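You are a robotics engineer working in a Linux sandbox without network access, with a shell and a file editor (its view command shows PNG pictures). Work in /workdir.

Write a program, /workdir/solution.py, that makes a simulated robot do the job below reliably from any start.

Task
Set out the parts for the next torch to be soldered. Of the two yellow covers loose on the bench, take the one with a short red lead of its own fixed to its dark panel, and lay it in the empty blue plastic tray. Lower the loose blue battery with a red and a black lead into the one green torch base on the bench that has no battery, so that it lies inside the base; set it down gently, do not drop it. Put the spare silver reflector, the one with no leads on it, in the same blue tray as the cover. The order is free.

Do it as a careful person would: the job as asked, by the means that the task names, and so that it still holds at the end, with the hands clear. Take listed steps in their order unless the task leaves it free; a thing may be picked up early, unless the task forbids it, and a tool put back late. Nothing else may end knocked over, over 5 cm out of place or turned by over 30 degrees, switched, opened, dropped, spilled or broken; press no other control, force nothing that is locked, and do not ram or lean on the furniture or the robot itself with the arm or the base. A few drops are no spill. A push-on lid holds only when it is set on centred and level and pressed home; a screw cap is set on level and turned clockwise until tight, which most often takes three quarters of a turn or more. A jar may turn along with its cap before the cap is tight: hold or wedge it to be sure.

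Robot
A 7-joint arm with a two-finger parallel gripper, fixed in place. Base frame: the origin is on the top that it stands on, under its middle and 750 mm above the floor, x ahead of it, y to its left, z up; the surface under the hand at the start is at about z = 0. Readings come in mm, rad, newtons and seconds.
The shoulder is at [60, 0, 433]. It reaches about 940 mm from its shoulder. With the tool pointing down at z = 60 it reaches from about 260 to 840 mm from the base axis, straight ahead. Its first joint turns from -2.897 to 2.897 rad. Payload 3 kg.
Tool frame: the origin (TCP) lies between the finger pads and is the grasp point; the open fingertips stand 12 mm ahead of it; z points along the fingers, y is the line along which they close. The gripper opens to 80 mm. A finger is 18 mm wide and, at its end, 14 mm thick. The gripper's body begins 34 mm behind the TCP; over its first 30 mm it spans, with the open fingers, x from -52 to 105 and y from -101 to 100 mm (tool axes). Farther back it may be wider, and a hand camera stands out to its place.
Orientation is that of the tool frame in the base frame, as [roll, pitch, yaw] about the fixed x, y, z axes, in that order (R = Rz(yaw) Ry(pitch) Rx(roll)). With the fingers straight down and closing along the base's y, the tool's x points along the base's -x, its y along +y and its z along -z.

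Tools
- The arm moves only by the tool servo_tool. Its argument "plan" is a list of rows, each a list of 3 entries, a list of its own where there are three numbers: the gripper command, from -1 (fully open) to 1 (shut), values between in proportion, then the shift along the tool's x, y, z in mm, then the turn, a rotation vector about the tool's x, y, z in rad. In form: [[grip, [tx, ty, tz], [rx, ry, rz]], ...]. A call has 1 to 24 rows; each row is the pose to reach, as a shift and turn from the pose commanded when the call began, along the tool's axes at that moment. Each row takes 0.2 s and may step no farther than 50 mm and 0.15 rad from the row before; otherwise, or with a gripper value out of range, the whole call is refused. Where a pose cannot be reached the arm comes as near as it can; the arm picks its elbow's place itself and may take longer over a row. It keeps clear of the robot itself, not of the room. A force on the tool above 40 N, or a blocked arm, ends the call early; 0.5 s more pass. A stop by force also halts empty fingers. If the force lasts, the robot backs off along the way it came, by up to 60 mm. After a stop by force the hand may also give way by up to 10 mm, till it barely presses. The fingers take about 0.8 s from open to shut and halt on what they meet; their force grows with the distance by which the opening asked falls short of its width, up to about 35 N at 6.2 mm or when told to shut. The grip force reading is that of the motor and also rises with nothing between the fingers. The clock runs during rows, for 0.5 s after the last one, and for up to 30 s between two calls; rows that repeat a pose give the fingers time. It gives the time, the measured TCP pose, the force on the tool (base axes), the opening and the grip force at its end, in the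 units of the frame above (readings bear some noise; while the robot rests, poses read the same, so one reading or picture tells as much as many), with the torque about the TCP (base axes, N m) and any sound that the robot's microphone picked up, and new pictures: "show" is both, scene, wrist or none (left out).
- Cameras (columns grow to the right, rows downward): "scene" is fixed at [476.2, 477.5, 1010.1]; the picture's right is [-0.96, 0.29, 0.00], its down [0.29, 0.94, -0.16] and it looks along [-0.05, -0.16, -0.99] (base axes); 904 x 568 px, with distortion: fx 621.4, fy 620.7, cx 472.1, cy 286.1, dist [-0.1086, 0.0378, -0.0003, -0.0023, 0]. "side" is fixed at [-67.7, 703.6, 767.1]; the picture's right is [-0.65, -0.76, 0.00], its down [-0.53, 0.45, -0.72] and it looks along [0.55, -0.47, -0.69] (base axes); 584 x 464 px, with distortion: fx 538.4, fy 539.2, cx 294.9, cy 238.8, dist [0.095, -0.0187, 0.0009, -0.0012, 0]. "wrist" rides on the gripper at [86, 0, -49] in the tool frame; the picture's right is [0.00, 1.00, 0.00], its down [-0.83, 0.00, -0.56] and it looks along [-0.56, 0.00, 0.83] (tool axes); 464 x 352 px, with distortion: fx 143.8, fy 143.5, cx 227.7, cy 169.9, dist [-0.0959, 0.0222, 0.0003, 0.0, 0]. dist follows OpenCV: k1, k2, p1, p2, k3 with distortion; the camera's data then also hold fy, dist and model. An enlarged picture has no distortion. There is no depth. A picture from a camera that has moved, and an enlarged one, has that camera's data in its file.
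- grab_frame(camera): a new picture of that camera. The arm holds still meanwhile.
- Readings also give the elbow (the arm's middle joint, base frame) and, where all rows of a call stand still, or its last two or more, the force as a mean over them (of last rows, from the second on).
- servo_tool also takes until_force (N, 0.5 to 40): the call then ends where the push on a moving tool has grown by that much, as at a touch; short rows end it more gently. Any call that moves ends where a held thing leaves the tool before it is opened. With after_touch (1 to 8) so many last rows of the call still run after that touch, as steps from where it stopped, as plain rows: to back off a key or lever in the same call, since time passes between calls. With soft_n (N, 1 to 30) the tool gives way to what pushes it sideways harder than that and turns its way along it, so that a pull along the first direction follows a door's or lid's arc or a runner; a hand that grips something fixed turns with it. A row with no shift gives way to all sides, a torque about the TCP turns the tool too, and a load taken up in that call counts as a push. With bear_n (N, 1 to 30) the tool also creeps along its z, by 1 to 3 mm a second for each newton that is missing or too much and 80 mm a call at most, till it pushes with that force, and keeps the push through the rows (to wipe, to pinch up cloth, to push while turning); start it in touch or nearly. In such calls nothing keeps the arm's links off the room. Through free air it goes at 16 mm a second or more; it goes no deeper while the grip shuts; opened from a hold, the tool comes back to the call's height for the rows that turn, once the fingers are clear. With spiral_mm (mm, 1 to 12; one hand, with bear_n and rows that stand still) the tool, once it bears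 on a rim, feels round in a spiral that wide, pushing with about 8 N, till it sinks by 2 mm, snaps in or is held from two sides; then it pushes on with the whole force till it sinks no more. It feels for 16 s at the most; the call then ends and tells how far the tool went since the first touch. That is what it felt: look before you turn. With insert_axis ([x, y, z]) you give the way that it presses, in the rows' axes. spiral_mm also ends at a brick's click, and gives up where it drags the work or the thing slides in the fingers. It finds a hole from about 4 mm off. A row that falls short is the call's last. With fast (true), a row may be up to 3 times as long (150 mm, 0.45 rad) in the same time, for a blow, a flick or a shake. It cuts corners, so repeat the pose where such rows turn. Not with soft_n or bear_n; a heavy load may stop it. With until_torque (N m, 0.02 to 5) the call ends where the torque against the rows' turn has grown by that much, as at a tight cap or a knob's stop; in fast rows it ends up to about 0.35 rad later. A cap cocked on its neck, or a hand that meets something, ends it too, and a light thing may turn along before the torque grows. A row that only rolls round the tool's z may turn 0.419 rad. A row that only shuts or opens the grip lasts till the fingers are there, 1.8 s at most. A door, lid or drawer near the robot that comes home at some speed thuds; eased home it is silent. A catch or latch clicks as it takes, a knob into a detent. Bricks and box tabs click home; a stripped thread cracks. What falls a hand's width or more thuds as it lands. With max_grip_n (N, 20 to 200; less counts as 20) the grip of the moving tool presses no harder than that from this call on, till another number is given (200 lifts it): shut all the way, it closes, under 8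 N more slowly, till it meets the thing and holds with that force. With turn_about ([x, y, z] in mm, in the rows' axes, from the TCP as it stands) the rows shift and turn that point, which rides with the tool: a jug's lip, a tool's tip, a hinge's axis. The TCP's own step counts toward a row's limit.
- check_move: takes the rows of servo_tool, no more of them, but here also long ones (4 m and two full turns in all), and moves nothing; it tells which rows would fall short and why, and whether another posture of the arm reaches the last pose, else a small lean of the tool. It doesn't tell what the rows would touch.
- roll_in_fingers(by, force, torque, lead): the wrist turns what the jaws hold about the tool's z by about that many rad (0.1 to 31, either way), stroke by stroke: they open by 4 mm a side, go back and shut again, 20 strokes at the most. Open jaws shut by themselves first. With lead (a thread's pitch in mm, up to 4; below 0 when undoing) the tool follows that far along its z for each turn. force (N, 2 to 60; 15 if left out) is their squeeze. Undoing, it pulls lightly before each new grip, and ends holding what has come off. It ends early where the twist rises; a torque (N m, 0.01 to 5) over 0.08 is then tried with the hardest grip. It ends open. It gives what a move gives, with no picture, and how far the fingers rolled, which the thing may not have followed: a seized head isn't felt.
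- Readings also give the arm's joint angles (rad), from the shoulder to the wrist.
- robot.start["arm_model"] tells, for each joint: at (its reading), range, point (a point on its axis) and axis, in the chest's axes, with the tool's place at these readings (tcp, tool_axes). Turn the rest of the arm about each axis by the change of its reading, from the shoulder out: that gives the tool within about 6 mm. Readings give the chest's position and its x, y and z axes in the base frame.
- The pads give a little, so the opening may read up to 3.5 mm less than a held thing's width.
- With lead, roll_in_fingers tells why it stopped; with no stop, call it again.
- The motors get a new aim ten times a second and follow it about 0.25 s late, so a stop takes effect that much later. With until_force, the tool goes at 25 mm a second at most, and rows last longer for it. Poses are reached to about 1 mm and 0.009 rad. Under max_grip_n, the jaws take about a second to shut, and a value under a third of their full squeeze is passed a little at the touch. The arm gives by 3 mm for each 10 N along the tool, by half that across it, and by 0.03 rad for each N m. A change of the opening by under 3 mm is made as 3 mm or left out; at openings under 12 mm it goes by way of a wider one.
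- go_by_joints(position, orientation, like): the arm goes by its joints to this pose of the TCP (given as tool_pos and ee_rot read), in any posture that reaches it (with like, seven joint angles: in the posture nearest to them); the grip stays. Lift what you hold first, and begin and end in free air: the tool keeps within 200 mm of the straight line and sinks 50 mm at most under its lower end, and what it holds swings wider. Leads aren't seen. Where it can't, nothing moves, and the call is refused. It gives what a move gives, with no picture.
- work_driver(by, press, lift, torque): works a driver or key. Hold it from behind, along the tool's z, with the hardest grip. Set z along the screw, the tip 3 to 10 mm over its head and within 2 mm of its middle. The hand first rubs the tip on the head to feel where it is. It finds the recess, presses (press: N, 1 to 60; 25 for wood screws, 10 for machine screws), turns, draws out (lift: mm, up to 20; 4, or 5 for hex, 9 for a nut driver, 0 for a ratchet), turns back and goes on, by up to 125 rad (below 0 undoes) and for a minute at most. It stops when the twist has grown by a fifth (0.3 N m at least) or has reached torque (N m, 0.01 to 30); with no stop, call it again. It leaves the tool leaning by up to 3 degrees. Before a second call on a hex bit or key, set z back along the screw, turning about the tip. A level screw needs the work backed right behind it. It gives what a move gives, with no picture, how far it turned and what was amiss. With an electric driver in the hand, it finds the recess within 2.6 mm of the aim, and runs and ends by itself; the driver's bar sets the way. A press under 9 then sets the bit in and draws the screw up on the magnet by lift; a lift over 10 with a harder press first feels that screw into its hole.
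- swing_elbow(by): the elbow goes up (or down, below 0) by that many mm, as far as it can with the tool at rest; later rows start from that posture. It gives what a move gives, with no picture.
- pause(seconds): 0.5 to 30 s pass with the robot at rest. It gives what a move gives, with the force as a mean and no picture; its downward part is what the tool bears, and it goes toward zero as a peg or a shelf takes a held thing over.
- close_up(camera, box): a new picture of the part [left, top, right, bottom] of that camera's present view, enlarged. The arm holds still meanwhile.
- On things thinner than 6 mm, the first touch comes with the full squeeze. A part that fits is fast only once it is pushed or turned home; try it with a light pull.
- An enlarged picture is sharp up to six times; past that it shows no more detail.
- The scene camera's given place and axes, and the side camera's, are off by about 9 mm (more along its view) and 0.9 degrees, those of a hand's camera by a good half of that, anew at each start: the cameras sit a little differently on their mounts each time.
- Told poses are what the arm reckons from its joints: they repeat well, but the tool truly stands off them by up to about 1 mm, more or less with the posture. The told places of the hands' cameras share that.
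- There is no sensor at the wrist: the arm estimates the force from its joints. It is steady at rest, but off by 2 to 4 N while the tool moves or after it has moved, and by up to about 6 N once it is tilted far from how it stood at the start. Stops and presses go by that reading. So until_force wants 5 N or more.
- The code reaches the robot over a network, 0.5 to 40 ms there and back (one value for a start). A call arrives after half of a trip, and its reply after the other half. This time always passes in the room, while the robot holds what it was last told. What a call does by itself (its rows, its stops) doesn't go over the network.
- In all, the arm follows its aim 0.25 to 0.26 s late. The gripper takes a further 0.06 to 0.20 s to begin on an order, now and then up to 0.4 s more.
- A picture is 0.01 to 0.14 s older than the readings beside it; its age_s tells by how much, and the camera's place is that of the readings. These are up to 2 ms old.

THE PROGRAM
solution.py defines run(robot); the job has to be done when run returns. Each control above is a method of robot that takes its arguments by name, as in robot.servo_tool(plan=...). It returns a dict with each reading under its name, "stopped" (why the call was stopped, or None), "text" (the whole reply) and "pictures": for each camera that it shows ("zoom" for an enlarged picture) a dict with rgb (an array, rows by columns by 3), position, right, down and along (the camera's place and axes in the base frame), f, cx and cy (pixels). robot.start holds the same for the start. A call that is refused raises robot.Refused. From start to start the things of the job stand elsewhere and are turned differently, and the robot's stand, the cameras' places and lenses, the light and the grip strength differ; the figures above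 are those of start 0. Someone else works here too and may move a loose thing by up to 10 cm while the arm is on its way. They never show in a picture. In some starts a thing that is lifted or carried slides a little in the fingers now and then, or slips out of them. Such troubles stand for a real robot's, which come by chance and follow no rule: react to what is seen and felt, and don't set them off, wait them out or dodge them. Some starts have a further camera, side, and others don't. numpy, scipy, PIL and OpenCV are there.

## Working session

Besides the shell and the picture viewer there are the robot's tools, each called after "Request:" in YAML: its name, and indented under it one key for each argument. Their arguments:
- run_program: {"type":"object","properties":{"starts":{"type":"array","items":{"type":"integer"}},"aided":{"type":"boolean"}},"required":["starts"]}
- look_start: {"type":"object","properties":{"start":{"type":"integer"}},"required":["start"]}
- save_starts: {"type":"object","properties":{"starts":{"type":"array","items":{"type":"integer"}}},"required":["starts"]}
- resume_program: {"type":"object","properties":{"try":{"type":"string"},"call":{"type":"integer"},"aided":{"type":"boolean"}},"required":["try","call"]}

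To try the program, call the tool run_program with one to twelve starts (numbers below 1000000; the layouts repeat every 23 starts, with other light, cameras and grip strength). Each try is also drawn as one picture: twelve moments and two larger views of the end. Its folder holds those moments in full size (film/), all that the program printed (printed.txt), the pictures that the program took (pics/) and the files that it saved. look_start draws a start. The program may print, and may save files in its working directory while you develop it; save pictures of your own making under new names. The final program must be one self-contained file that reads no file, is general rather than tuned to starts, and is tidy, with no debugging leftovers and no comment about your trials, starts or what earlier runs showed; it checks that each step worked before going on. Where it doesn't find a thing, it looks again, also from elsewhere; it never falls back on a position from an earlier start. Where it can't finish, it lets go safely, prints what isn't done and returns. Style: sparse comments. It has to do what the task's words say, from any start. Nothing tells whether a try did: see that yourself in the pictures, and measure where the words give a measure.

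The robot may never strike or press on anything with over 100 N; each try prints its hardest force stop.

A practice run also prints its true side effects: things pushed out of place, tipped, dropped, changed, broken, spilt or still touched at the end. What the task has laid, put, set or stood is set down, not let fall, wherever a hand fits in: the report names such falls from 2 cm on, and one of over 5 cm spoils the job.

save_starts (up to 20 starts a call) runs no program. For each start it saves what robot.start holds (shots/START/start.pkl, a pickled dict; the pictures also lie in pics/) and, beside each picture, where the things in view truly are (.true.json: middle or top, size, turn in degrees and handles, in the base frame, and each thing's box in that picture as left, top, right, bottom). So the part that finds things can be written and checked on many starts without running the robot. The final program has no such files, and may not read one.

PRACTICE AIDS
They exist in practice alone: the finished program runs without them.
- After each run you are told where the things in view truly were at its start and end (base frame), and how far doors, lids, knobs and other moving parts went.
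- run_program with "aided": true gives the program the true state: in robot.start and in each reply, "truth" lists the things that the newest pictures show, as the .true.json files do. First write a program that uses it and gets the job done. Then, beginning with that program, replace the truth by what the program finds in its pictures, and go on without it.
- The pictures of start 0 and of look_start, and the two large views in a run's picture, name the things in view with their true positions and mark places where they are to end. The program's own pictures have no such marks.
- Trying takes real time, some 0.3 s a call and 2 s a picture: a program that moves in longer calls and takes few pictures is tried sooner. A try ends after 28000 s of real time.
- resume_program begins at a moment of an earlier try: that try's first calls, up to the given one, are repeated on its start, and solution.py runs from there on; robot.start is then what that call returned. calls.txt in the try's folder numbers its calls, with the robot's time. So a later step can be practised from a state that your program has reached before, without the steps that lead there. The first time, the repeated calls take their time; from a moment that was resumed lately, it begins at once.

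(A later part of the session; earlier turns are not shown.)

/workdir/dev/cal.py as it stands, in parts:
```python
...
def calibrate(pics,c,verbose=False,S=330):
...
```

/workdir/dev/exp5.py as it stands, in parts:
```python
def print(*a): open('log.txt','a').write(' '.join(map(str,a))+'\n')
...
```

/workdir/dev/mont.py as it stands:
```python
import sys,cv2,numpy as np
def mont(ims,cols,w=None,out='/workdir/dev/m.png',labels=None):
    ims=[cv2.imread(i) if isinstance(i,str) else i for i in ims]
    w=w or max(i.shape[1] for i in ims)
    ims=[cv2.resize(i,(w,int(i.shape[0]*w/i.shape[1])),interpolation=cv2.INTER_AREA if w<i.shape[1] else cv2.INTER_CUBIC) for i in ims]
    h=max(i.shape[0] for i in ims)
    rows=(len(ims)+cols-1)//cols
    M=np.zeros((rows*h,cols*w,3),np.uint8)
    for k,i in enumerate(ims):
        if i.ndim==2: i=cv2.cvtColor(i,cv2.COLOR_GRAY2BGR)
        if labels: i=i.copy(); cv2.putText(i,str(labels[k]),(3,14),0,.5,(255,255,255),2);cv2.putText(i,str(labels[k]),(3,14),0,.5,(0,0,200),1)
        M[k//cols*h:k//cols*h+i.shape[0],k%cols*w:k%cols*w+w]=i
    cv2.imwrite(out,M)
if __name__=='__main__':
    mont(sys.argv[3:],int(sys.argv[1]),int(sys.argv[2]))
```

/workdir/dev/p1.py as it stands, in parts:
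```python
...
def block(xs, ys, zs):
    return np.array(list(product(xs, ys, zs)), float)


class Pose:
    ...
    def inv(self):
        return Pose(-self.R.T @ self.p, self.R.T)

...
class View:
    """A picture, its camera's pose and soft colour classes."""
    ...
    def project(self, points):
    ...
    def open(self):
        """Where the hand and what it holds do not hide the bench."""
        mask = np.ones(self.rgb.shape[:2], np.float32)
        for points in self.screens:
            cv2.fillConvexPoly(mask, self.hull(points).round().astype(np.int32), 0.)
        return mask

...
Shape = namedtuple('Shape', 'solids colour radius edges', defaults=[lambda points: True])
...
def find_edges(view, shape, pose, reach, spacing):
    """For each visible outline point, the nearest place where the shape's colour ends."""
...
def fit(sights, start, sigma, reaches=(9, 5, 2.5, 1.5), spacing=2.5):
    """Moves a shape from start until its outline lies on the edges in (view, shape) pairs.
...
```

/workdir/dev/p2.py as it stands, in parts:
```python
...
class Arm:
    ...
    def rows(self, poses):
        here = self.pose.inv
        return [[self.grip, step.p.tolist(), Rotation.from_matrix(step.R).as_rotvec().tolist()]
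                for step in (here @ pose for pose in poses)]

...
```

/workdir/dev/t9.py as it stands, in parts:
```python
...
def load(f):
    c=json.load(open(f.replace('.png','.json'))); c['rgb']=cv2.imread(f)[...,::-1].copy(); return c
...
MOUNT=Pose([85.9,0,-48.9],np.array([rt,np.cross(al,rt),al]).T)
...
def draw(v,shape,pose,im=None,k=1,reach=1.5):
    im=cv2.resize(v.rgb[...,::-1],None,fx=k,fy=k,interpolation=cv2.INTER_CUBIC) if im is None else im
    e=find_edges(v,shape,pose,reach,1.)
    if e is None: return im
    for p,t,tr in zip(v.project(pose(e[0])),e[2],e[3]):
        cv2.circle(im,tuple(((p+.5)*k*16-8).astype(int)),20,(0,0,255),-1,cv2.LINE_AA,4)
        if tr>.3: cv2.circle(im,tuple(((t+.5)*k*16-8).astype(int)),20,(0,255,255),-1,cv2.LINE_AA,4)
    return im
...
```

View /workdir/dev/m.png

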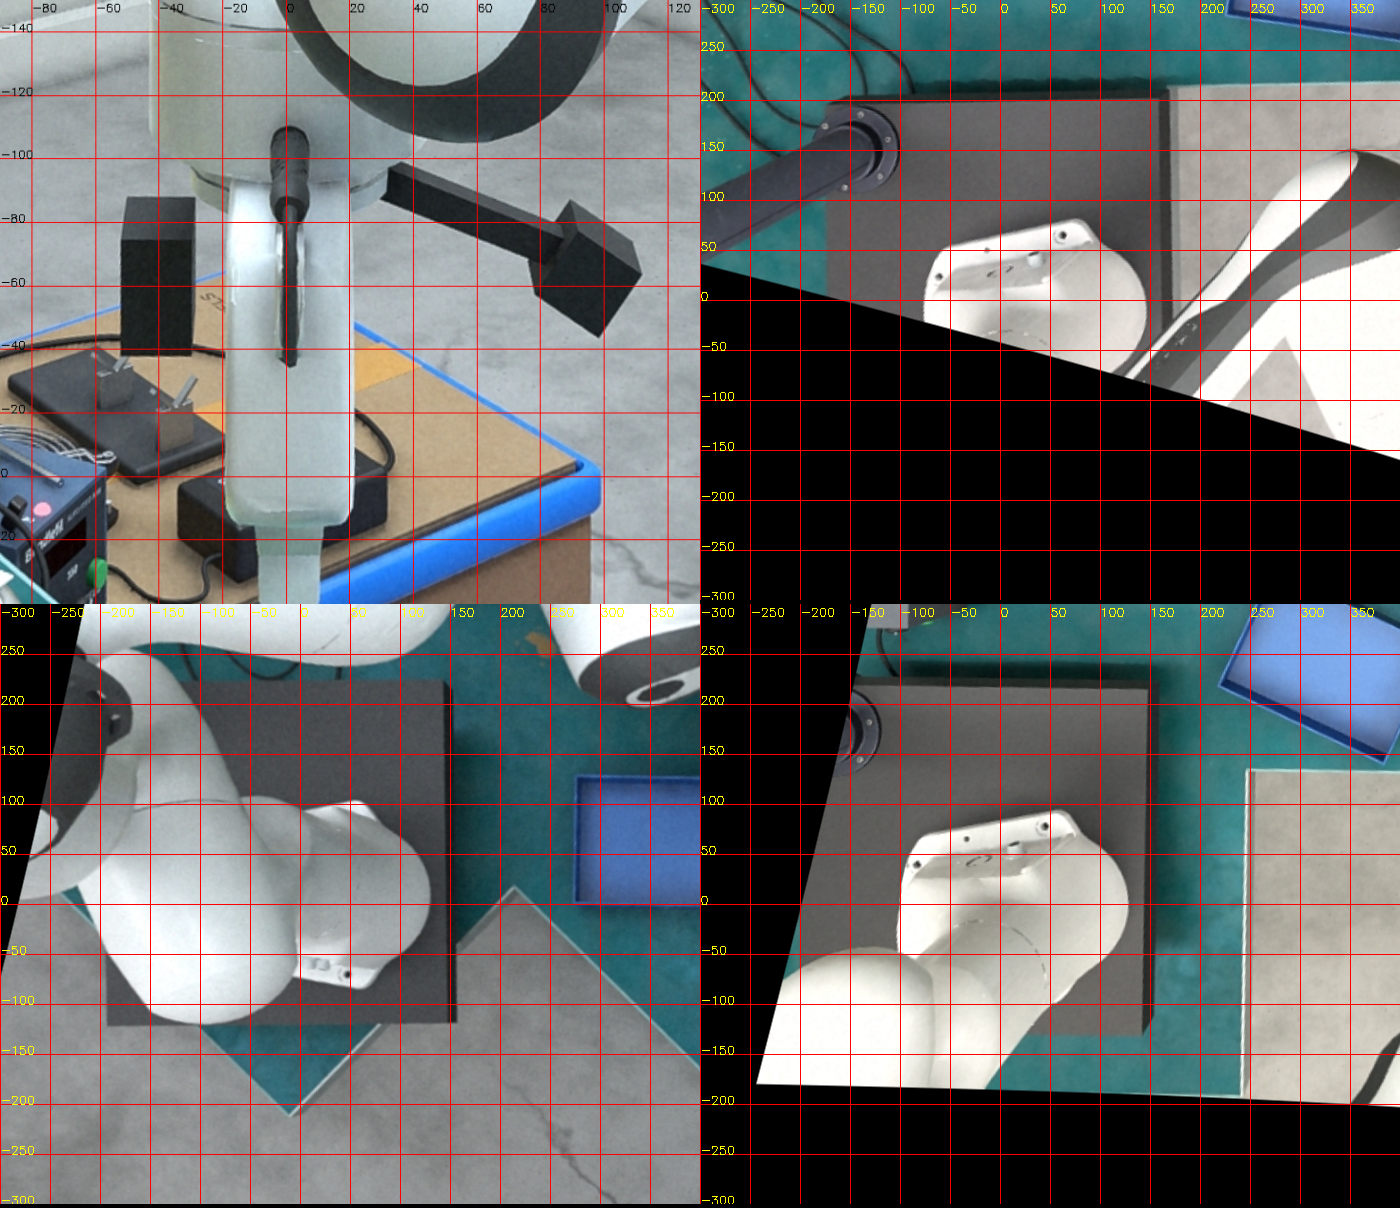

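Request:
run_program:
  starts: [5,12,21,30,37]
  aided: true

```text
start 5: the program ran to its end; ended at 44 s after 43 calls; force stops 0; side effects: none; picture: runs/011_start5/film.png
truly, at the start (base frame, mm): cover with a red lead middle [754.0, 437.0, 10.0], turned -5.0 degrees; finished goods tray middle [315.0, 223.0, 15.0], turned 66.0 degrees; wired battery middle [831.0, 380.0, 9.0], turned 19.0 degrees; empty torch base middle [645.0, 254.0, 11.0], turned -89.0 degrees; spare reflector middle [528.0, 276.0, 14.0], turned -117.0 degrees; black lead middle [732.0, 222.0, 19.0], turned to -0.0 degrees (shut 0.0, open 360.0); black lead middle [771.0, 207.0, 27.0], turned to -0.0 degrees (shut 0.0, open 360.0); black lead middle [701.0, 250.0, 9.0], turned to -0.0 degrees (shut 0.0, open 360.0); black lead middle [811.0, 195.0, 26.0], turned to -0.0 degrees (shut 0.0, open 360.0); torch base with white tape middle [822.0, 185.0, 11.0], turned -17.0 degrees; led strip middle [716.0, 286.0, 1.0], turned -50.0 degrees
truly, at the end (base frame, mm): cover with a red lead middle [754.0, 437.0, 10.0], turned -5.0 degrees; finished goods tray middle [315.0, 223.0, 15.0], turned 66.0 degrees; wired battery middle [831.0, 380.0, 9.0], turned 19.0 degrees; empty torch base middle [645.0, 254.0, 11.0], turned -89.0 degrees; spare reflector middle [528.0, 276.0, 14.0], turned -117.0 degrees; reflector lead middle [492.0, 418.0, 26.0], turned to -0.0 degrees (shut 0.0, open 360.0); reflector lead middle [470.0, 410.0, 25.0], turned to 0.0 degrees (shut 0.0, open 360.0); reflector lead middle [517.0, 428.0, 22.0], turned to 0.0 degrees (shut 0.0, open 360.0); reflector lead middle [448.0, 426.0, 20.0], turned to 0.0 degrees (shut 0.0, open 360.0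); green torch base middle [557.0, 441.0, 11.0], turned -156.0 degrees; black lead middle [732.0, 222.0, 19.0], turned to -0.0 degrees (shut 0.0, open 360.0); led strip middle [716.0, 286.0, 1.0], turned -50.0 degrees; led strip middle [633.0, 420.0, 1.0], turned -65.0 degrees; led strip middle [657.0, 419.0, 2.0], turned -134.0 degrees; reflector middle [423.0, 430.0, 17.0], turned to -0.0 degrees (shut 0.0, open 360.0); reflector lead middle [456.0, 460.0, 23.0], turned to 0.0 degrees (shut 0.0, open 360.0)
truly, parts that move: black lead turns from 0 (shut) to 360 (open) degrees: -0 at the start, -0 to -0 on the way, -0 at the end; black lead turns from 0 (shut) to 360 (open) degrees: -0 at the start, -0 to -0 on the way, -0 at the end; black lead turns from 0 (shut) to 360 (open) degrees: -0 at the start, -0 to -0 on the way, -0 at the end; black lead turns from 0 (shut) to 360 (open) degrees: -0 at the start, -0 to -0 on the way, -0 at the end; solder wire turns from 0 (shut) to 360 (open) degrees: -0 at the start, -0 to -0 on the way, -0 at the end; solder wire turns from 0 (shut) to 360 (open) degrees: -0 at the start, -0 to -0 on the way, -0 at the end; torch button slides from 0 (shut) to 2 (open) mm: -0 at the start, -0 to -0 on the way, -0 at the end; battery clip slides from 0 (shut) to 2 (open) mm: -0 at the start, -0 to -0 on the way, -0 at the end

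start 12: the program ran to its end; ended at 45 s after 43 calls; force stops 0; side effects: none; picture: runs/011_start12/film.png
truly, at the start (base frame, mm): cover with a red lead middle [654.0, 587.0, 10.0], turned -5.0 degrees; finished goods tray middle [171.0, 391.0, 15.0], turned -105.0 degrees; wired battery middle [731.0, 530.0, 9.0], turned 19.0 degrees; empty torch base middle [535.0, 311.0, 11.0], turned -85.0 degrees; spare reflector middle [460.0, 453.0, 14.0], turned -87.0 degrees; conveyor switch middle [6.0, 622.0, 69.0], turned to -24.0 degrees (shut -24.0, open 24.0); reflector middle [287.0, 628.0, 17.0], turned to -0.1 degrees (shut 0.0, open 360.0); reflector middle [323.0, 580.0, 17.0], turned to -0.0 degrees (shut 0.0, open 360.0); reflector middle [255.0, 731.0, 15.0], turned to 0.0 degrees (shut 0.0, open 360.0); reflector middle [349.0, 707.0, 15.0], turned to -0.0 degrees (shut 0.0, open 360.0); grey soldering station plug middle [-120.0, 533.0, 14.0], turned 0.0 degrees; torch button middle [452.0, 566.0, 17.0], slid to -0.0 (shut 0.0, open 2.0); green torch base middle [413.0, 640.0, 11.0], turned -160.0 degrees; green torch base middle [457.0, 591.0, 11.0], turned -156.0 degrees; grey soldering station cord middle [-170.0, 543.0, 8.0]; grey station feeder switch middle [-256.0, 510.0, 150.0], turned to 24.0 degrees (shut -24.0, open 24.0)
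truly, at the end (base frame, mm): cover with a red lead middle [654.0, 587.0, 10.0], turned -5.0 degrees; finished goods tray middle [171.0, 391.0, 15.0], turned -105.0 degrees; wired battery middle [731.0, 530.0, 9.0], turned 19.0 degrees; empty torch base middle [535.0, 311.0, 11.0], turned -85.0 degrees; spare reflector middle [460.0, 453.0, 14.0], turned -87.0 degrees; battery clip middle [539.0, 347.0, 14.0], slid to -0.0 (shut 0.0, open 2.0); torch button middle [558.0, 298.0, 17.0], slid to -0.0 (shut 0.0, open 2.0); reflector lug middle [397.0, 540.0, 25.0], slid to -0.0 (shut 0.0, open 2.0); led strip middle [616.0, 436.0, 1.0], turned -50.0 degrees; black lead middle [671.0, 357.0, 27.0], turned to -0.0 degrees (shut 0.0, open 360.0); torch button middle [452.0, 566.0, 17.0], slid to -0.0 (shut 0.0, open 2.0); reflector lead middle [370.0, 560.0, 25.0], turned to 0.0 degrees (shut 0.0, open 360.0); led strip middle [533.0, 570.0, 1.0], turned -65.0 degrees; led strip middle [667.0, 446.0, 1.0], turned 5.0 degrees; green torch base middle [457.0, 591.0, 11.0], turned -156.0 degrees; led strip middle [557.0, 569.0, 2.0], turned -134.0 degrees
truly, parts that move: conveyor switch turns from -24 (shut) to 24 (open) degrees: -24 at the start, -24 to -24 on the way, -24 at the end; reflector turns from 0 (shut) to 360 (open) degrees: -0.1 at the start, -0.1 to -0.1 on the way, -0.1 at the end; reflector turns from 0 (shut) to 360 (open) degrees: -0 at the start, -0 to -0 on the way, -0 at the end; reflector turns from 0 (shut) to 360 (open) degrees: 0 at the start, 0 to 0 on the way, 0 at the end; reflector turns from 0 (shut) to 360 (open) degrees: -0 at the start, -0 to -0 on the way, -0 at the end; torch button slides from 0 (shut) to 2 (open) mm: -0 at the start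, -0 to -0 on the way, -0 at the end; grey station feeder switch turns from -24 (shut) to 24 (open) degrees: 24 at the start, 24 to 24 on the way, 24 at the end; black lead turns from 0 (shut) to 360 (open) degrees: -0 at the start, -0 to -0 on the way, -0 at the end

start 21: the program ran to its end; ended at 45 s after 43 calls; force stops 0; side effects: none; picture: runs/011_start21/film.png
truly, at the start (base frame, mm): cover with a red lead middle [807.0, -119.0, 10.0], turned -50.0 degrees; finished goods tray middle [364.0, 64.0, 15.0], turned 88.0 degrees; wired battery middle [821.0, -212.0, 9.0], turned -26.0 degrees; empty torch base middle [543.0, -216.0, 11.0], turned 65.0 degrees; spare reflector middle [535.0, -93.0, 14.0], turned -132.0 degrees; reflector middle [576.0, 170.0, 17.0], turned to -0.1 degrees (shut 0.0, open 360.0); reflector middle [568.0, 111.0, 17.0], turned to -0.0 degrees (shut 0.0, open 360.0); conveyor switch middle [373.0, 365.0, 69.0], turned to -24.0 degrees (shut -24.0, open 24.0); reflector middle [626.0, 266.0, 15.0], turned to 0.0 degrees (shut 0.0, open 360.0); reflector lead middle [649.0, 258.0, 17.0], turned to 0.0 degrees (shut 0.0, open 360.0); reflector middle [675.0, 182.0, 15.0], turned to -0.0 degrees (shut 0.0, open 360.0); reflector lead middle [686.0, 148.0, 19.0], turned to 0.0 degrees (shut 0.0, open 360.0); green torch base middle [674.0, 90.0, 11.0], turned 155.0 degrees; green torch base middle [670.0, 25.0, 11.0], turned 159.0 degrees; torch button middle [759.0, 207.0, 47.0], slid to -0.0 (shut 0.0, open 2.0); grey soldering station plug middle [222.0, 391.0, 14.0], turned -45.0 degrees
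truly, at the end (base frame, mm): cover with a red lead middle [807.0, -119.0, 10.0], turned -50.0 degrees; finished goods tray middle [364.0, 64.0, 15.0], turned 88.0 degrees; wired battery middle [821.0, -212.0, 9.0], turned -26.0 degrees; empty torch base middle [543.0, -216.0, 11.0], turned 65.0 degrees; spare reflector middle [535.0, -93.0, 14.0], turned -132.0 degrees; led strip middle [673.0, -198.0, 1.0], turned -95.0 degrees; led strip middle [709.0, -44.0, 1.0], turned -110.0 degrees; green torch base middle [670.0, 25.0, 11.0], turned 159.0 degrees; led strip middle [725.0, -63.0, 2.0], turned -179.0 degrees; led strip middle [716.0, -227.0, 1.0], turned -40.0 degrees; black lead middle [677.0, -330.0, 26.0], turned to -0.0 degrees (shut 0.0, open 360.0); led strip middle [741.0, -219.0, 1.0], turned -92.0 degrees; reflector middle [568.0, 111.0, 17.0], turned to -0.0 degrees (shut 0.0, open 360.0); torch base with white tape middle [677.0, -344.0, 11.0], turned -62.0 degrees; solder wire middle [772.0, -180.0, 1.0], turned -45.0 degrees; solder wire middle [757.0, -228.0, 1.0], turned to -0.0 degrees (shut 0.0, open 360.0)
truly, parts that move: reflector turns from 0 (shut) to 360 (open) degrees: -0.1 at the start, -0.1 to -0.1 on the way, -0.1 at the end; reflector turns from 0 (shut) to 360 (open) degrees: -0 at the start, -0 to -0 on the way, -0 at the end; conveyor switch turns from -24 (shut) to 24 (open) degrees: -24 at the start, -24 to -24 on the way, -24 at the end; reflector turns from 0 (shut) to 360 (open) degrees: 0 at the start, 0 to 0 on the way, 0 at the end; reflector lead turns from 0 (shut) to 360 (open) degrees: 0 at the start, 0 to 0 on the way, 0 at the end; reflector turns from 0 (shut) to 360 (open) degrees: -0 at the start, -0 to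 -0 on the way, -0 at the end; reflector lead turns from 0 (shut) to 360 (open) degrees: 0 at the start, 0 to 0 on the way, 0 at the end; torch button slides from 0 (shut) to 2 (open) mm: -0 at the start, -0 to -0 on the way, -0 at the end

start 30: the program ran to its end; ended at 41 s after 43 calls; force stops 0; side effects: none; picture: runs/011_start30/film.png
truly, at the start (base frame, mm): cover with a red lead middle [654.0, 487.0, 10.0], turned -5.0 degrees; finished goods tray middle [201.0, 342.0, 15.0], turned -59.0 degrees; wired battery middle [731.0, 430.0, 9.0], turned 19.0 degrees; empty torch base middle [552.0, 277.0, 11.0], turned -1.0 degrees; spare reflector middle [397.0, 333.0, 14.0], turned -179.0 degrees; reflector lead middle [392.0, 468.0, 26.0], turned to -0.0 degrees (shut 0.0, open 360.0); reflector lead middle [348.0, 476.0, 20.0], turned to 0.0 degrees (shut 0.0, open 360.0); reflector lead middle [417.0, 478.0, 22.0], turned to 0.0 degrees (shut 0.0, open 360.0); reflector middle [323.0, 480.0, 17.0], turned to -0.0 degrees (shut 0.0, open 360.0); torch button middle [452.0, 466.0, 17.0], slid to -0.0 (shut 0.0, open 2.0); battery clip middle [517.0, 284.0, 14.0], slid to -0.0 (shut 0.0, open 2.0); torch button middle [407.0, 515.0, 17.0], slid to -0.0 (shut 0.0, open 2.0); green torch base middle [457.0, 491.0, 11.0], turned -156.0 degrees; reflector middle [287.0, 528.0, 17.0], turned to -0.1 degrees (shut 0.0, open 360.0); green torch base middle [413.0, 540.0, 11.0], turned -160.0 degrees; led strip middle [533.0, 470.0, 1.0], turned -65.0 degrees
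truly, at the end (base frame, mm): cover with a red lead middle [654.0, 487.0, 10.0], turned -5.0 degrees; finished goods tray middle [201.0, 342.0, 15.0], turned -59.0 degrees; wired battery middle [731.0, 430.0, 9.0], turned 19.0 degrees; empty torch base middle [552.0, 277.0, 11.0], turned -1.0 degrees; spare reflector middle [397.0, 333.0, 14.0], turned -179.0 degrees; battery clip middle [517.0, 284.0, 14.0], slid to -0.0 (shut 0.0, open 2.0); reflector lug middle [397.0, 440.0, 25.0], slid to -0.0 (shut 0.0, open 2.0); red lead middle [420.0, 475.0, 33.0], turned to -0.0 degrees (shut 0.0, open 360.0); red lead middle [439.0, 473.0, 29.0], turned to -0.0 degrees (shut 0.0, open 360.0); red lead middle [399.0, 475.0, 34.0], turned to -0.0 degrees (shut 0.0, open 360.0); torch button middle [452.0, 466.0, 17.0], slid to -0.0 (shut 0.0, open 2.0); black lead middle [629.0, 270.0, 18.0], turned to 5.4 degrees (shut 0.0, open 360.0); reflector lead middle [392.0, 468.0, 26.0], turned to -0.0 degrees (shut 0.0, open 360.0); black lead middle [465.0, 488.0, 28.0], turned to -0.0 degrees (shut 0.0, open 360.0); reflector lead middle [417.0, 478.0, 22.0], turned to 0.0 degrees (shut 0.0, open 360.0); reflector lead middle [370.0, 460.0, 25.0], turned to 0.0 degrees (shut 0.0, open 360.0)
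truly, parts that move: reflector lead turns from 0 (shut) to 360 (open) degrees: -0 at the start, -0 to -0 on the way, -0 at the end; reflector lead turns from 0 (shut) to 360 (open) degrees: 0 at the start, 0 to 0 on the way, 0 at the end; reflector lead turns from 0 (shut) to 360 (open) degrees: 0 at the start, 0 to 0 on the way, 0 at the end; reflector turns from 0 (shut) to 360 (open) degrees: -0 at the start, -0 to -0 on the way, -0 at the end; torch button slides from 0 (shut) to 2 (open) mm: -0 at the start, -0 to -0 on the way, -0 at the end; battery clip slides from 0 (shut) to 2 (open) mm: -0 at the start, -0 to -0 on the way, -0 at the end; reflector turns from 0 (shut) to 360 (open) degrees: -0.1 at the start, -0.1 to -0.1 on the way, -0.1 at the end; black lead turns from 0 (shut) to 360 (open) degrees: 5.4 at the start, 5.4 to 5.4 on the way, 5.4 at the end

start 37: the program ran to its end; ended at 41 s after 43 calls; force stops 0; side effects: none; picture: runs/011_start37/film.png
truly, at the start (base frame, mm): cover with a red lead middle [704.0, 487.0, 10.0], turned -5.0 degrees; finished goods tray middle [229.0, 295.0, 15.0], turned -95.0 degrees; wired battery middle [781.0, 430.0, 9.0], turned 19.0 degrees; empty torch base middle [582.0, 229.0, 11.0], turned 1.0 degrees; spare reflector middle [521.0, 357.0, 14.0], turned -172.0 degrees; reflector middle [337.0, 528.0, 17.0], turned to -0.1 degrees (shut 0.0, open 360.0); reflector middle [373.0, 480.0, 17.0], turned to -0.0 degrees (shut 0.0, open 360.0); conveyor switch middle [56.0, 522.0, 69.0], turned to -24.0 degrees (shut -24.0, open 24.0); reflector middle [305.0, 631.0, 15.0], turned to 0.0 degrees (shut 0.0, open 360.0); reflector middle [399.0, 607.0, 15.0], turned to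 -0.0 degrees (shut 0.0, open 360.0); reflector lead middle [467.0, 478.0, 22.0], turned to 0.0 degrees (shut 0.0, open 360.0); torch button middle [457.0, 515.0, 17.0], slid to -0.0 (shut 0.0, open 2.0); green torch base middle [463.0, 540.0, 11.0], turned -160.0 degrees; torch button middle [502.0, 466.0, 17.0], slid to -0.0 (shut 0.0, open 2.0); green torch base middle [507.0, 491.0, 11.0], turned -156.0 degrees; green torch base middle [388.0, 717.0, 9.0], turned -111.0 degrees
truly, at the end (base frame, mm): cover with a red lead middle [704.0, 487.0, 10.0], turned -5.0 degrees; finished goods tray middle [229.0, 295.0, 15.0], turned -95.0 degrees; wired battery middle [781.0, 430.0, 9.0], turned 19.0 degrees; empty torch base middle [582.0, 229.0, 11.0], turned 1.0 degrees; spare reflector middle [521.0, 357.0, 14.0], turned -172.0 degrees; reflector lug middle [657.0, 255.0, 25.0], slid to -0.0 (shut 0.0, open 2.0); red lead middle [470.0, 475.0, 33.0], turned to -0.0 degrees (shut 0.0, open 360.0); red lead middle [489.0, 473.0, 29.0], turned to -0.0 degrees (shut 0.0, open 360.0); black lead middle [682.0, 272.0, 19.0], turned to -0.0 degrees (shut 0.0, open 360.0); torch button middle [502.0, 466.0, 17.0], slid to -0.0 (shut 0.0, open 2.0); red lead middle [449.0, 475.0, 34.0], turned to -0.0 degrees (shut 0.0, open 360.0); reflector lead middle [442.0, 468.0, 26.0], turned to -0.0 degrees (shut 0.0, open 360.0); black lead middle [515.0, 488.0, 28.0], turned to -0.0 degrees (shut 0.0, open 360.0); led strip middle [666.0, 336.0, 1.0], turned -50.0 degrees; reflector lead middle [467.0, 478.0, 22.0], turned to 0.0 degrees (shut 0.0, open 360.0); black lead middle [541.0, 498.0, 29.0], turned to -0.0 degrees (shut 0.0, open 360.0)
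truly, parts that move: reflector turns from 0 (shut) to 360 (open) degrees: -0.1 at the start, -0.1 to -0.1 on the way, -0.1 at the end; reflector turns from 0 (shut) to 360 (open) degrees: -0 at the start, -0 to -0 on the way, -0 at the end; conveyor switch turns from -24 (shut) to 24 (open) degrees: -24 at the start, -24 to -24 on the way, -24 at the end; reflector turns from 0 (shut) to 360 (open) degrees: 0 at the start, 0 to 0 on the way, 0 at the end; reflector turns from 0 (shut) to 360 (open) degrees: -0 at the start, -0 to -0 on the way, -0 at the end; reflector lead turns from 0 (shut) to 360 (open) degrees: 0 at the start, 0 to 0 on the way, 0 at the end; torch button slides from 0 (shut) to 2 (open) mm: -0 at the start, -0 to -0 on the way, -0 at the end; black lead turns from 0 (shut) to 360 (open) degrees: -0 at the start, -0 to -0 on the way, -0 at the end
```

```bash
cd /workdir/dev
cat > t12.py <<'E'
import cal, pickle, glob, numpy as np
out={}
for f in sorted(glob.glob('../runs/01[01]_*/d.pkl')):
    D=pickle.load(open(f,'rb'))
    out[f]=cal.calibrate([D['ba%d'%k]['pic'] for k in range(6)],D['c'],True)
pickle.dump(out,open('ba.pkl','wb'))
E
python3 t12.py
cat > t13.py <<'E'
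from t9 import *
import pickle
np.set_printoptions(precision=2,suppress=True)
BAS=pickle.load(open('ba.pkl','rb')); DS={f:pickle.load(open(f,'rb')) for f in BAS}
def padshape(w,P):
    out=[]
    for s in(-1,1):
        y=lambda *a:s*(w/2+np.array(a))
        out.append(block([8.5],y(0,P[0]),[-5.6,P[2]]))
        out.append(np.vstack([block([P[3],8.5],y(0,P[1]),[-5.6]),block([P[3],8.5],y(0),[P[2]])]))
    return Shape([MOUNT.inv(s) for s in out],'dark',0,lambda p:np.abs(MOUNT(p)[:,1])>w/2+1.5)
if __name__=='__main__':
 for P in ([8.3,7.1,10.3,-8.75],[8.,6.8,10.3,-8.2],[8.,6.8,10.8,-7.7],[8.,6.8,11.3,-7.2]):
  print(P); E=[];ims=[]
  for f,fix in BAS.items():
    D=DS[f]; BA=Pose(fix[:3],Rotation.from_rotvec(fix[3:]).as_matrix().T)
    S=[(View(D[k]['pic'],Pose()),padshape(D[k]['w'],P)) for k in('pad80','pad16')]
    F,share=fit(S,Pose(),[4,4,4,.005,.005,.005],spacing=1); C=F.inv
    q=MOUNT.inv([0,0,60]); e=MOUNT.R@(C(q)-BA(q)); E.append(e)
    if P[2]==10.8: print('  ',f[11:-6],round(share,2),C.p,np.degrees(Rotation.from_matrix(C.R).as_rotvec()),'BA',BA.p,np.degrees(Rotation.from_matrix(BA.R).as_rotvec()),e)
    for v,sh in S: ims.append(draw(v,sh,F,k=2))
  print(' mean',np.mean(E,0),'sd',np.std(E,0))
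  if P[2]==10.8: mont(ims[:6],2,800)
E
python3 t13.py
```

```text
504 302 [ 2.37 -2.04 11.15] [-0.19 -0.14  0.19] err [0.36 0.57 1.65] z [-0.7 -0.2  0.6 11.  14.5]
355 213 [ 2.38 -2.02 11.02] [-0.18 -0.14  0.14] err [0.31 0.51 0.75] z [-0.6 -0.5  0.3  4.  12.2]
529 317 [0.74 3.08 3.84] [ 0.47 -0.51  0.46] err [0.29 0.51 1.95] z [ 0.1  0.4  1.5 12.2 15.4]
355 213 [0.78 3.13 3.76] [ 0.47 -0.5   0.35] err [0.24 0.35 0.62] z [ 0.   0.3  0.6  4.8 13. ]
448 269 [-2.84 -1.44 -3.2 ] [0.04 0.26 0.05] err [0.21 0.33 1.  ] z [-0.3 -0.1  1.1 12.9 19.8]
307 184 [-2.74 -1.44 -2.99] [0.04 0.28 0.04] err [0.2  0.31 0.69] z [-0.4 -0.1  0.1  1.8  3.6]
529 317 [ 5.8  -3.36  5.81] [0.42 0.6  0.13] err [0.32 0.56 1.44] z [-0.4 -0.1  3.8 15.7 19.4]
318 191 [ 5.87 -3.46  5.95] [0.44 0.62 0.18] err [0.28 0.45 0.89] z [-0.6 -0.4 -0.   3.4 11.4]
481 288 [-0.41  3.19 -9.4 ] [-0.05 -0.01  0.35] err [0.3  0.47 1.52] z [-0.2  0.2  1.2 13.  16.2]
328 197 [-0.41  3.31 -9.36] [-0.06 -0.01  0.29] err [0.27 0.38 0.71] z [-0.3  0.1  0.6  3.2 11.8]
509 305 [1.97 3.21 0.96] [0.49 0.06 0.02] err [0.25 0.45 0.84] z [ 0.4  0.6  4.7 16.2 20. ]
319 191 [2.06 3.11 1.41] [ 0.49  0.08 -0.02] err [0.21 0.39 0.68] z [ 0.1  0.2  0.4  4.4 13. ]
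[8.3, 7.1, 10.3, -8.75]
 mean [-1.04 -0.38  0.12] sd [0.1  0.15 0.54]
[8.0, 6.8, 10.3, -8.2]
 mean [-1.41 -0.4   0.41] sd [0.12 0.15 0.57]
[8.0, 6.8, 10.8, -7.7]
   _start9 0.5 [ 1.85 -0.84 11.58] [0.07 0.23 0.05] BA [ 2.38 -2.02 11.02] [ 0.18  0.14 -0.14] [-1.51 -0.36 -0.37]
   _start12 0.66 [1.83 4.53 5.2 ] [-0.06 -0.09 -0.01] BA [0.78 3.13 3.76] [-0.47  0.5  -0.35] [-1.21 -0.43  1.02]
   _start21 0.66 [-3.36 -0.47 -2.05] [-0.04 -0.19 -0.19] BA [-2.74 -1.44 -2.99] [-0.04 -0.28 -0.04] [-1.33 -0.37  0.24]
   _start30 0.66 [ 4.04 -1.33  6.43] [ 0.    0.05 -0.3 ] BA [ 5.87 -3.46  5.95] [-0.44 -0.62 -0.18] [-1.2  -0.21 -0.12]
   _start37 0.66 [-0.81  3.65 -7.83] [-0.06  0.01  0.  ] BA [-0.41  3.31 -9.36] [ 0.06  0.01 -0.29] [-1.38 -0.44  0.88]
   _start5 0.65 [1.28 4.54 3.03] [-0.08 -0.06 -0.1 ] BA [2.06 3.11 1.41] [-0.49 -0.08  0.02] [-1.3  -0.7   1.16]
 mean [-1.32 -0.42  0.47] sd [0.11 0.15 0.59]
[8.0, 6.8, 11.3, -7.2]
 mean [-1.21 -0.44  0.55] sd [0.11 0.15 0.6 ]
```

View /workdir/dev/m.png

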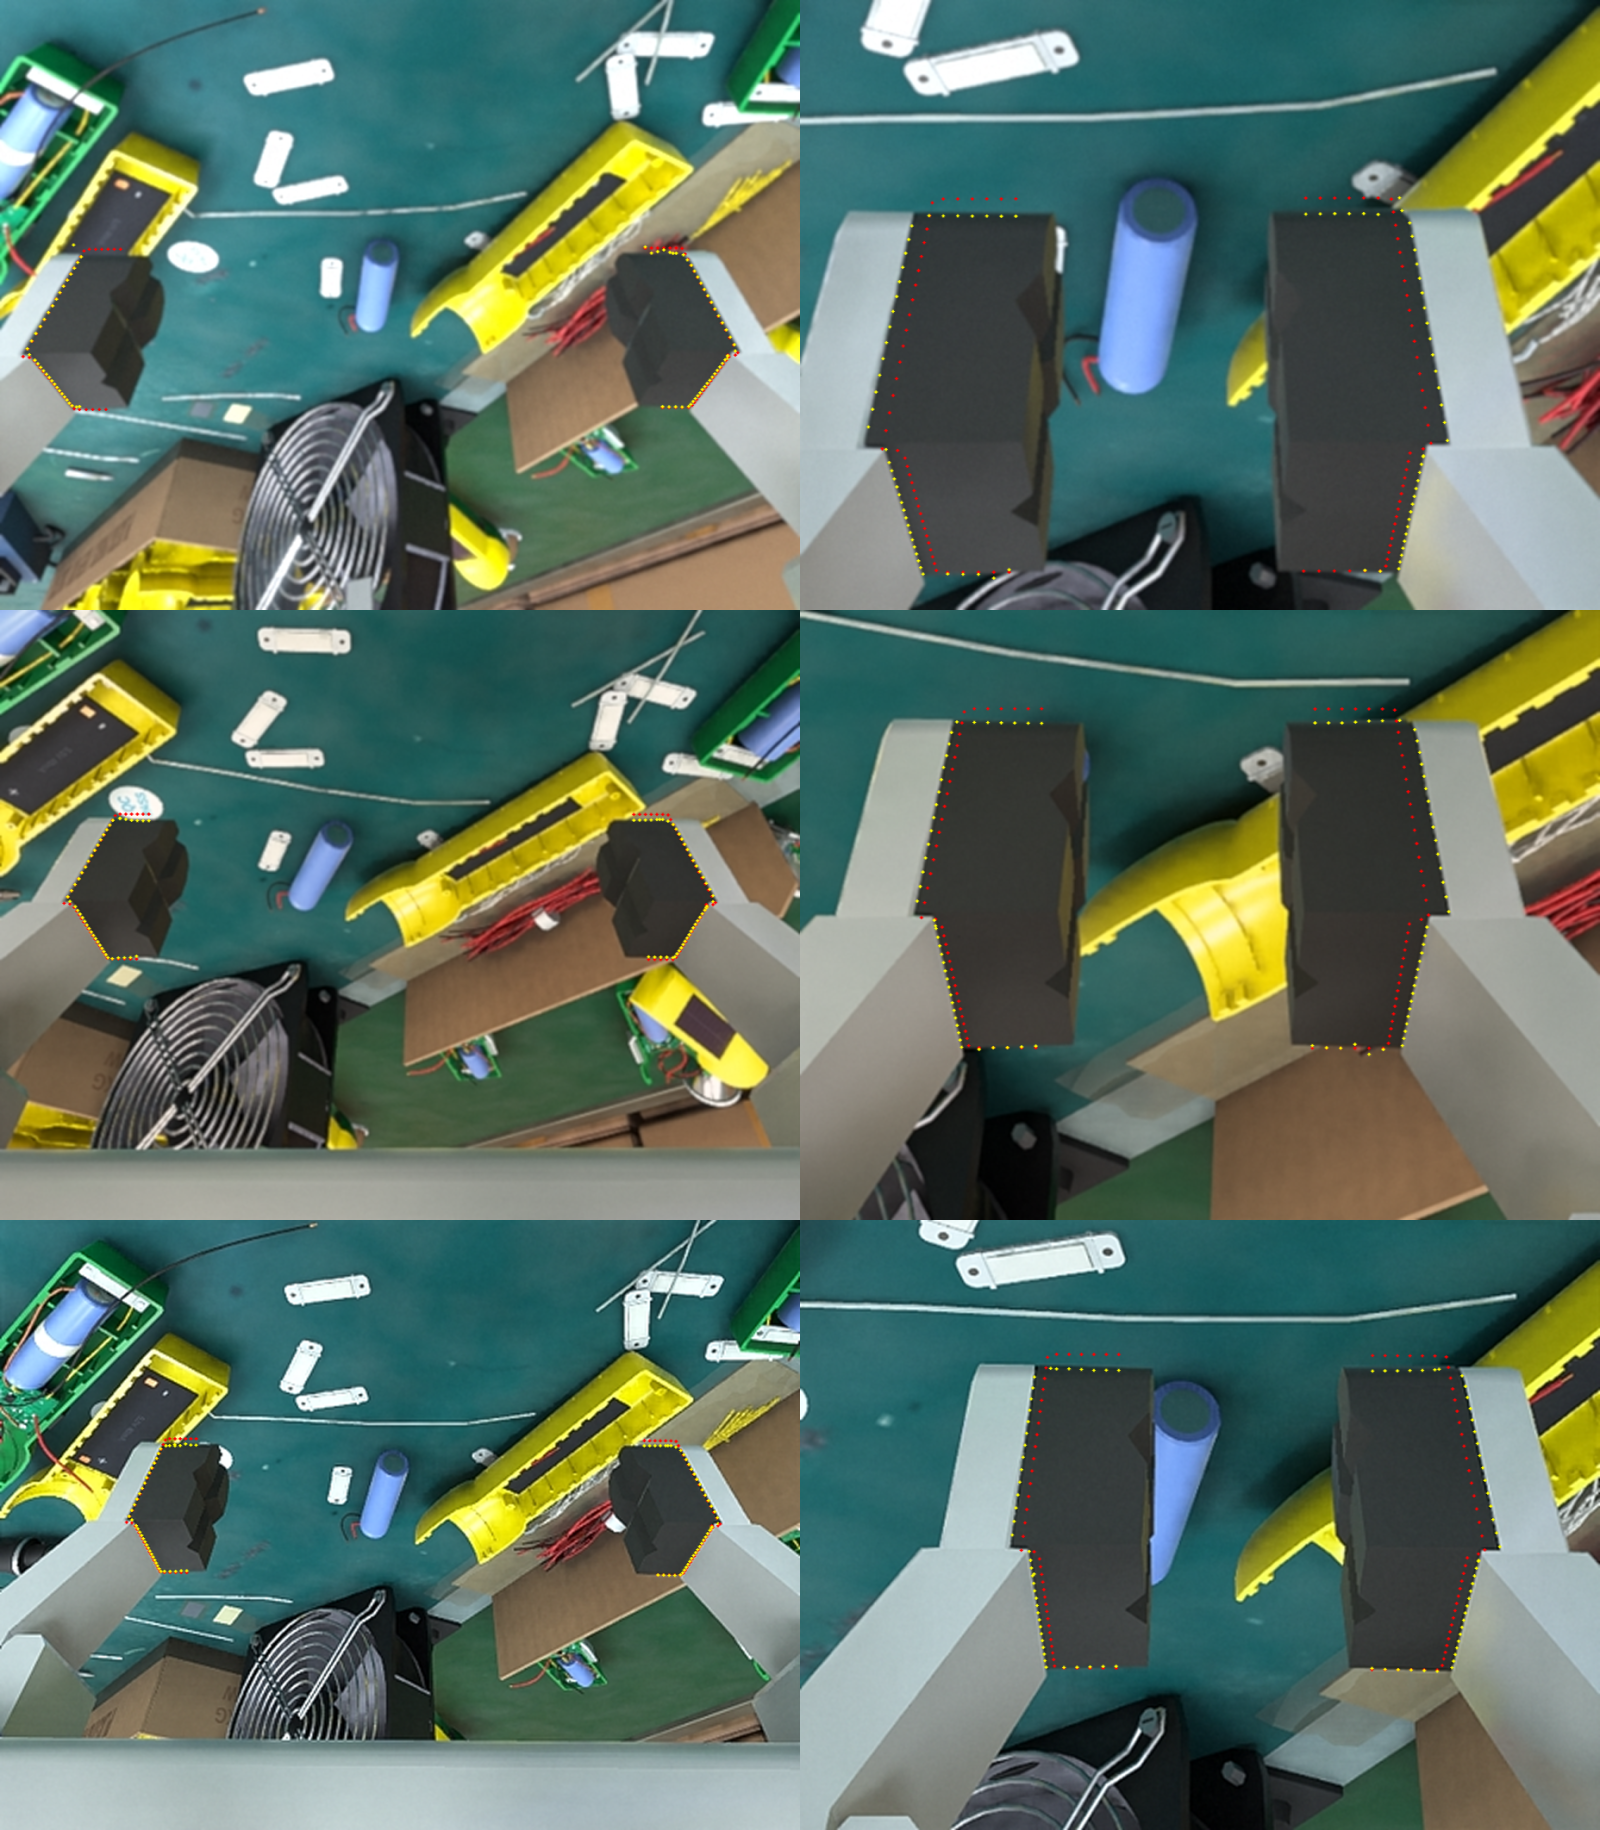

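```bash
cd /workdir/dev; cat > t14.py <<'E'
from t13 import *
print([(D['pad80']['w'],D['pad16']['w'],D['pad16']['pic']['age_s']) for D in DS.values()])
def padshape(w,P):
    out=[]
    for s in(-1,1):
        y=lambda *a:s*(w/2+np.array(a))
        out.append(block([P[4]],y(0,P[0]),[P[5],P[2]]))
        out.append(np.vstack([block([P[3],P[4]],y(0,P[1]),[P[5]]),block([P[3],P[4]],y(0),[P[2]])]))
    return Shape([MOUNT.inv(s) for s in out],'dark',0,lambda p:np.abs(MOUNT(p)[:,1])>w/2+2.5)
P=np.array([8.6,7.2,9.8,-8.2,8.75,-5.6])
for it in range(3):
    E=[]; rows={}
    for f,fix in BAS.items():
        D=DS[f]; BA=Pose(fix[:3],Rotation.from_rotvec(fix[3:]).as_matrix().T)
        S=[(View(D[k]['pic'],Pose()),padshape(D[k]['w'],P)) for k in('pad80','pad16')]
        F,share=fit(S,Pose(),[5,5,5,.005,.005,.005],spacing=1); C=F.inv
        q=MOUNT.inv([0,0,60]); E.append(np.r_[MOUNT.R@(C(q)-BA(q)),share])
        for (v,sh),k in zip(S,('pad80','pad16')):
            for tag,G in (('fit',F),('BA',BA.inv)):
                p,n,t,tr,sc=find_edges(v,sh,G,2.5,1.); m=-((v.project(G(p))-t)*n).sum(1)/sc; q=MOUNT(p); y=np.abs(q[:,1])-D[k]['w']/2
                g=[np.abs(y-P[0])<.01,np.abs(y-P[1])<.01,np.abs(q[:,2]-P[2])<.01,np.abs(q[:,0]-P[3])<.01]
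                rows.setdefault((tag,k),[]).append([np.median(m[a]) for a in g])
    print(P,'mean',np.mean(E,0),'sd',np.std(E,0))
    for k,r in rows.items(): print('   ',k,np.mean(r,0),np.std(r,0))
    r=(np.mean(rows['BA','pad80'],0)+np.mean(rows['BA','pad16'],0))/2
    P[:4]+=r*[1,1,1.3,-2]
E
python3 t14.py
```

```text
[(80.1, 15.6, 0.113), (79.9, 15.9, 0.05), (79.9, 16.0, 0.037), (80.0, 15.6, 0.062), (80.0, 16.3, 0.025), (80.0, 15.8, 0.053)]
[ 8.6   7.2   9.8  -8.2   8.75 -5.6 ] mean [-0.43 -0.37  0.01  0.96] sd [0.11 0.15 0.54 0.03]
    ('fit', 'pad80') [-0.08 -0.05 -0.08 -0.39] [0.02 0.01 0.18 0.12]
    ('BA', 'pad80') [-0.06 -0.25  0.29 -0.69] [0.3  0.56 0.48 0.5 ]
    ('fit', 'pad16') [ 0.49  0.55 -0.2  -0.17] [0.05 0.06 0.08 0.11]
    ('BA', 'pad16') [ 0.39  0.36  0.17 -0.47] [0.22 0.34 0.46 0.44]
[ 8.77  7.26 10.1  -7.05  8.75 -5.6 ] mean [ 0.04 -0.37  0.06  0.95] sd [0.12 0.15 0.54 0.03]
    ('fit', 'pad80') [-0.01 -0.14 -0.04 -0.08] [0.02 0.02 0.11 0.11]
    ('BA', 'pad80') [-0.27  0.01  0.05 -0.15] [0.22 0.73 0.46 0.53]
    ('fit', 'pad16') [ 0.34  0.51 -0.17  0.13] [0.08 0.06 0.05 0.1 ]
    ('BA', 'pad16') [-0.01  0.16 -0.08  0.37] [0.15 0.3  0.43 0.58]
[ 8.63  7.34 10.07 -7.27  8.75 -5.6 ] mean [-0.11 -0.38  0.03  0.96] sd [0.13 0.16 0.54 0.03]
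    ('fit', 'pad80') [ 0.03 -0.18 -0.12 -0.09] [0.02 0.03 0.12 0.11]
    ('BA', 'pad80') [-0.14 -0.25  0.05 -0.24] [0.25 0.58 0.48 0.53]
    ('fit', 'pad16') [ 0.45  0.4  -0.27  0.13] [0.08 0.05 0.06 0.09]
    ('BA', 'pad16') [ 0.14  0.31 -0.06  0.26] [0.12 0.32 0.43 0.55]
```

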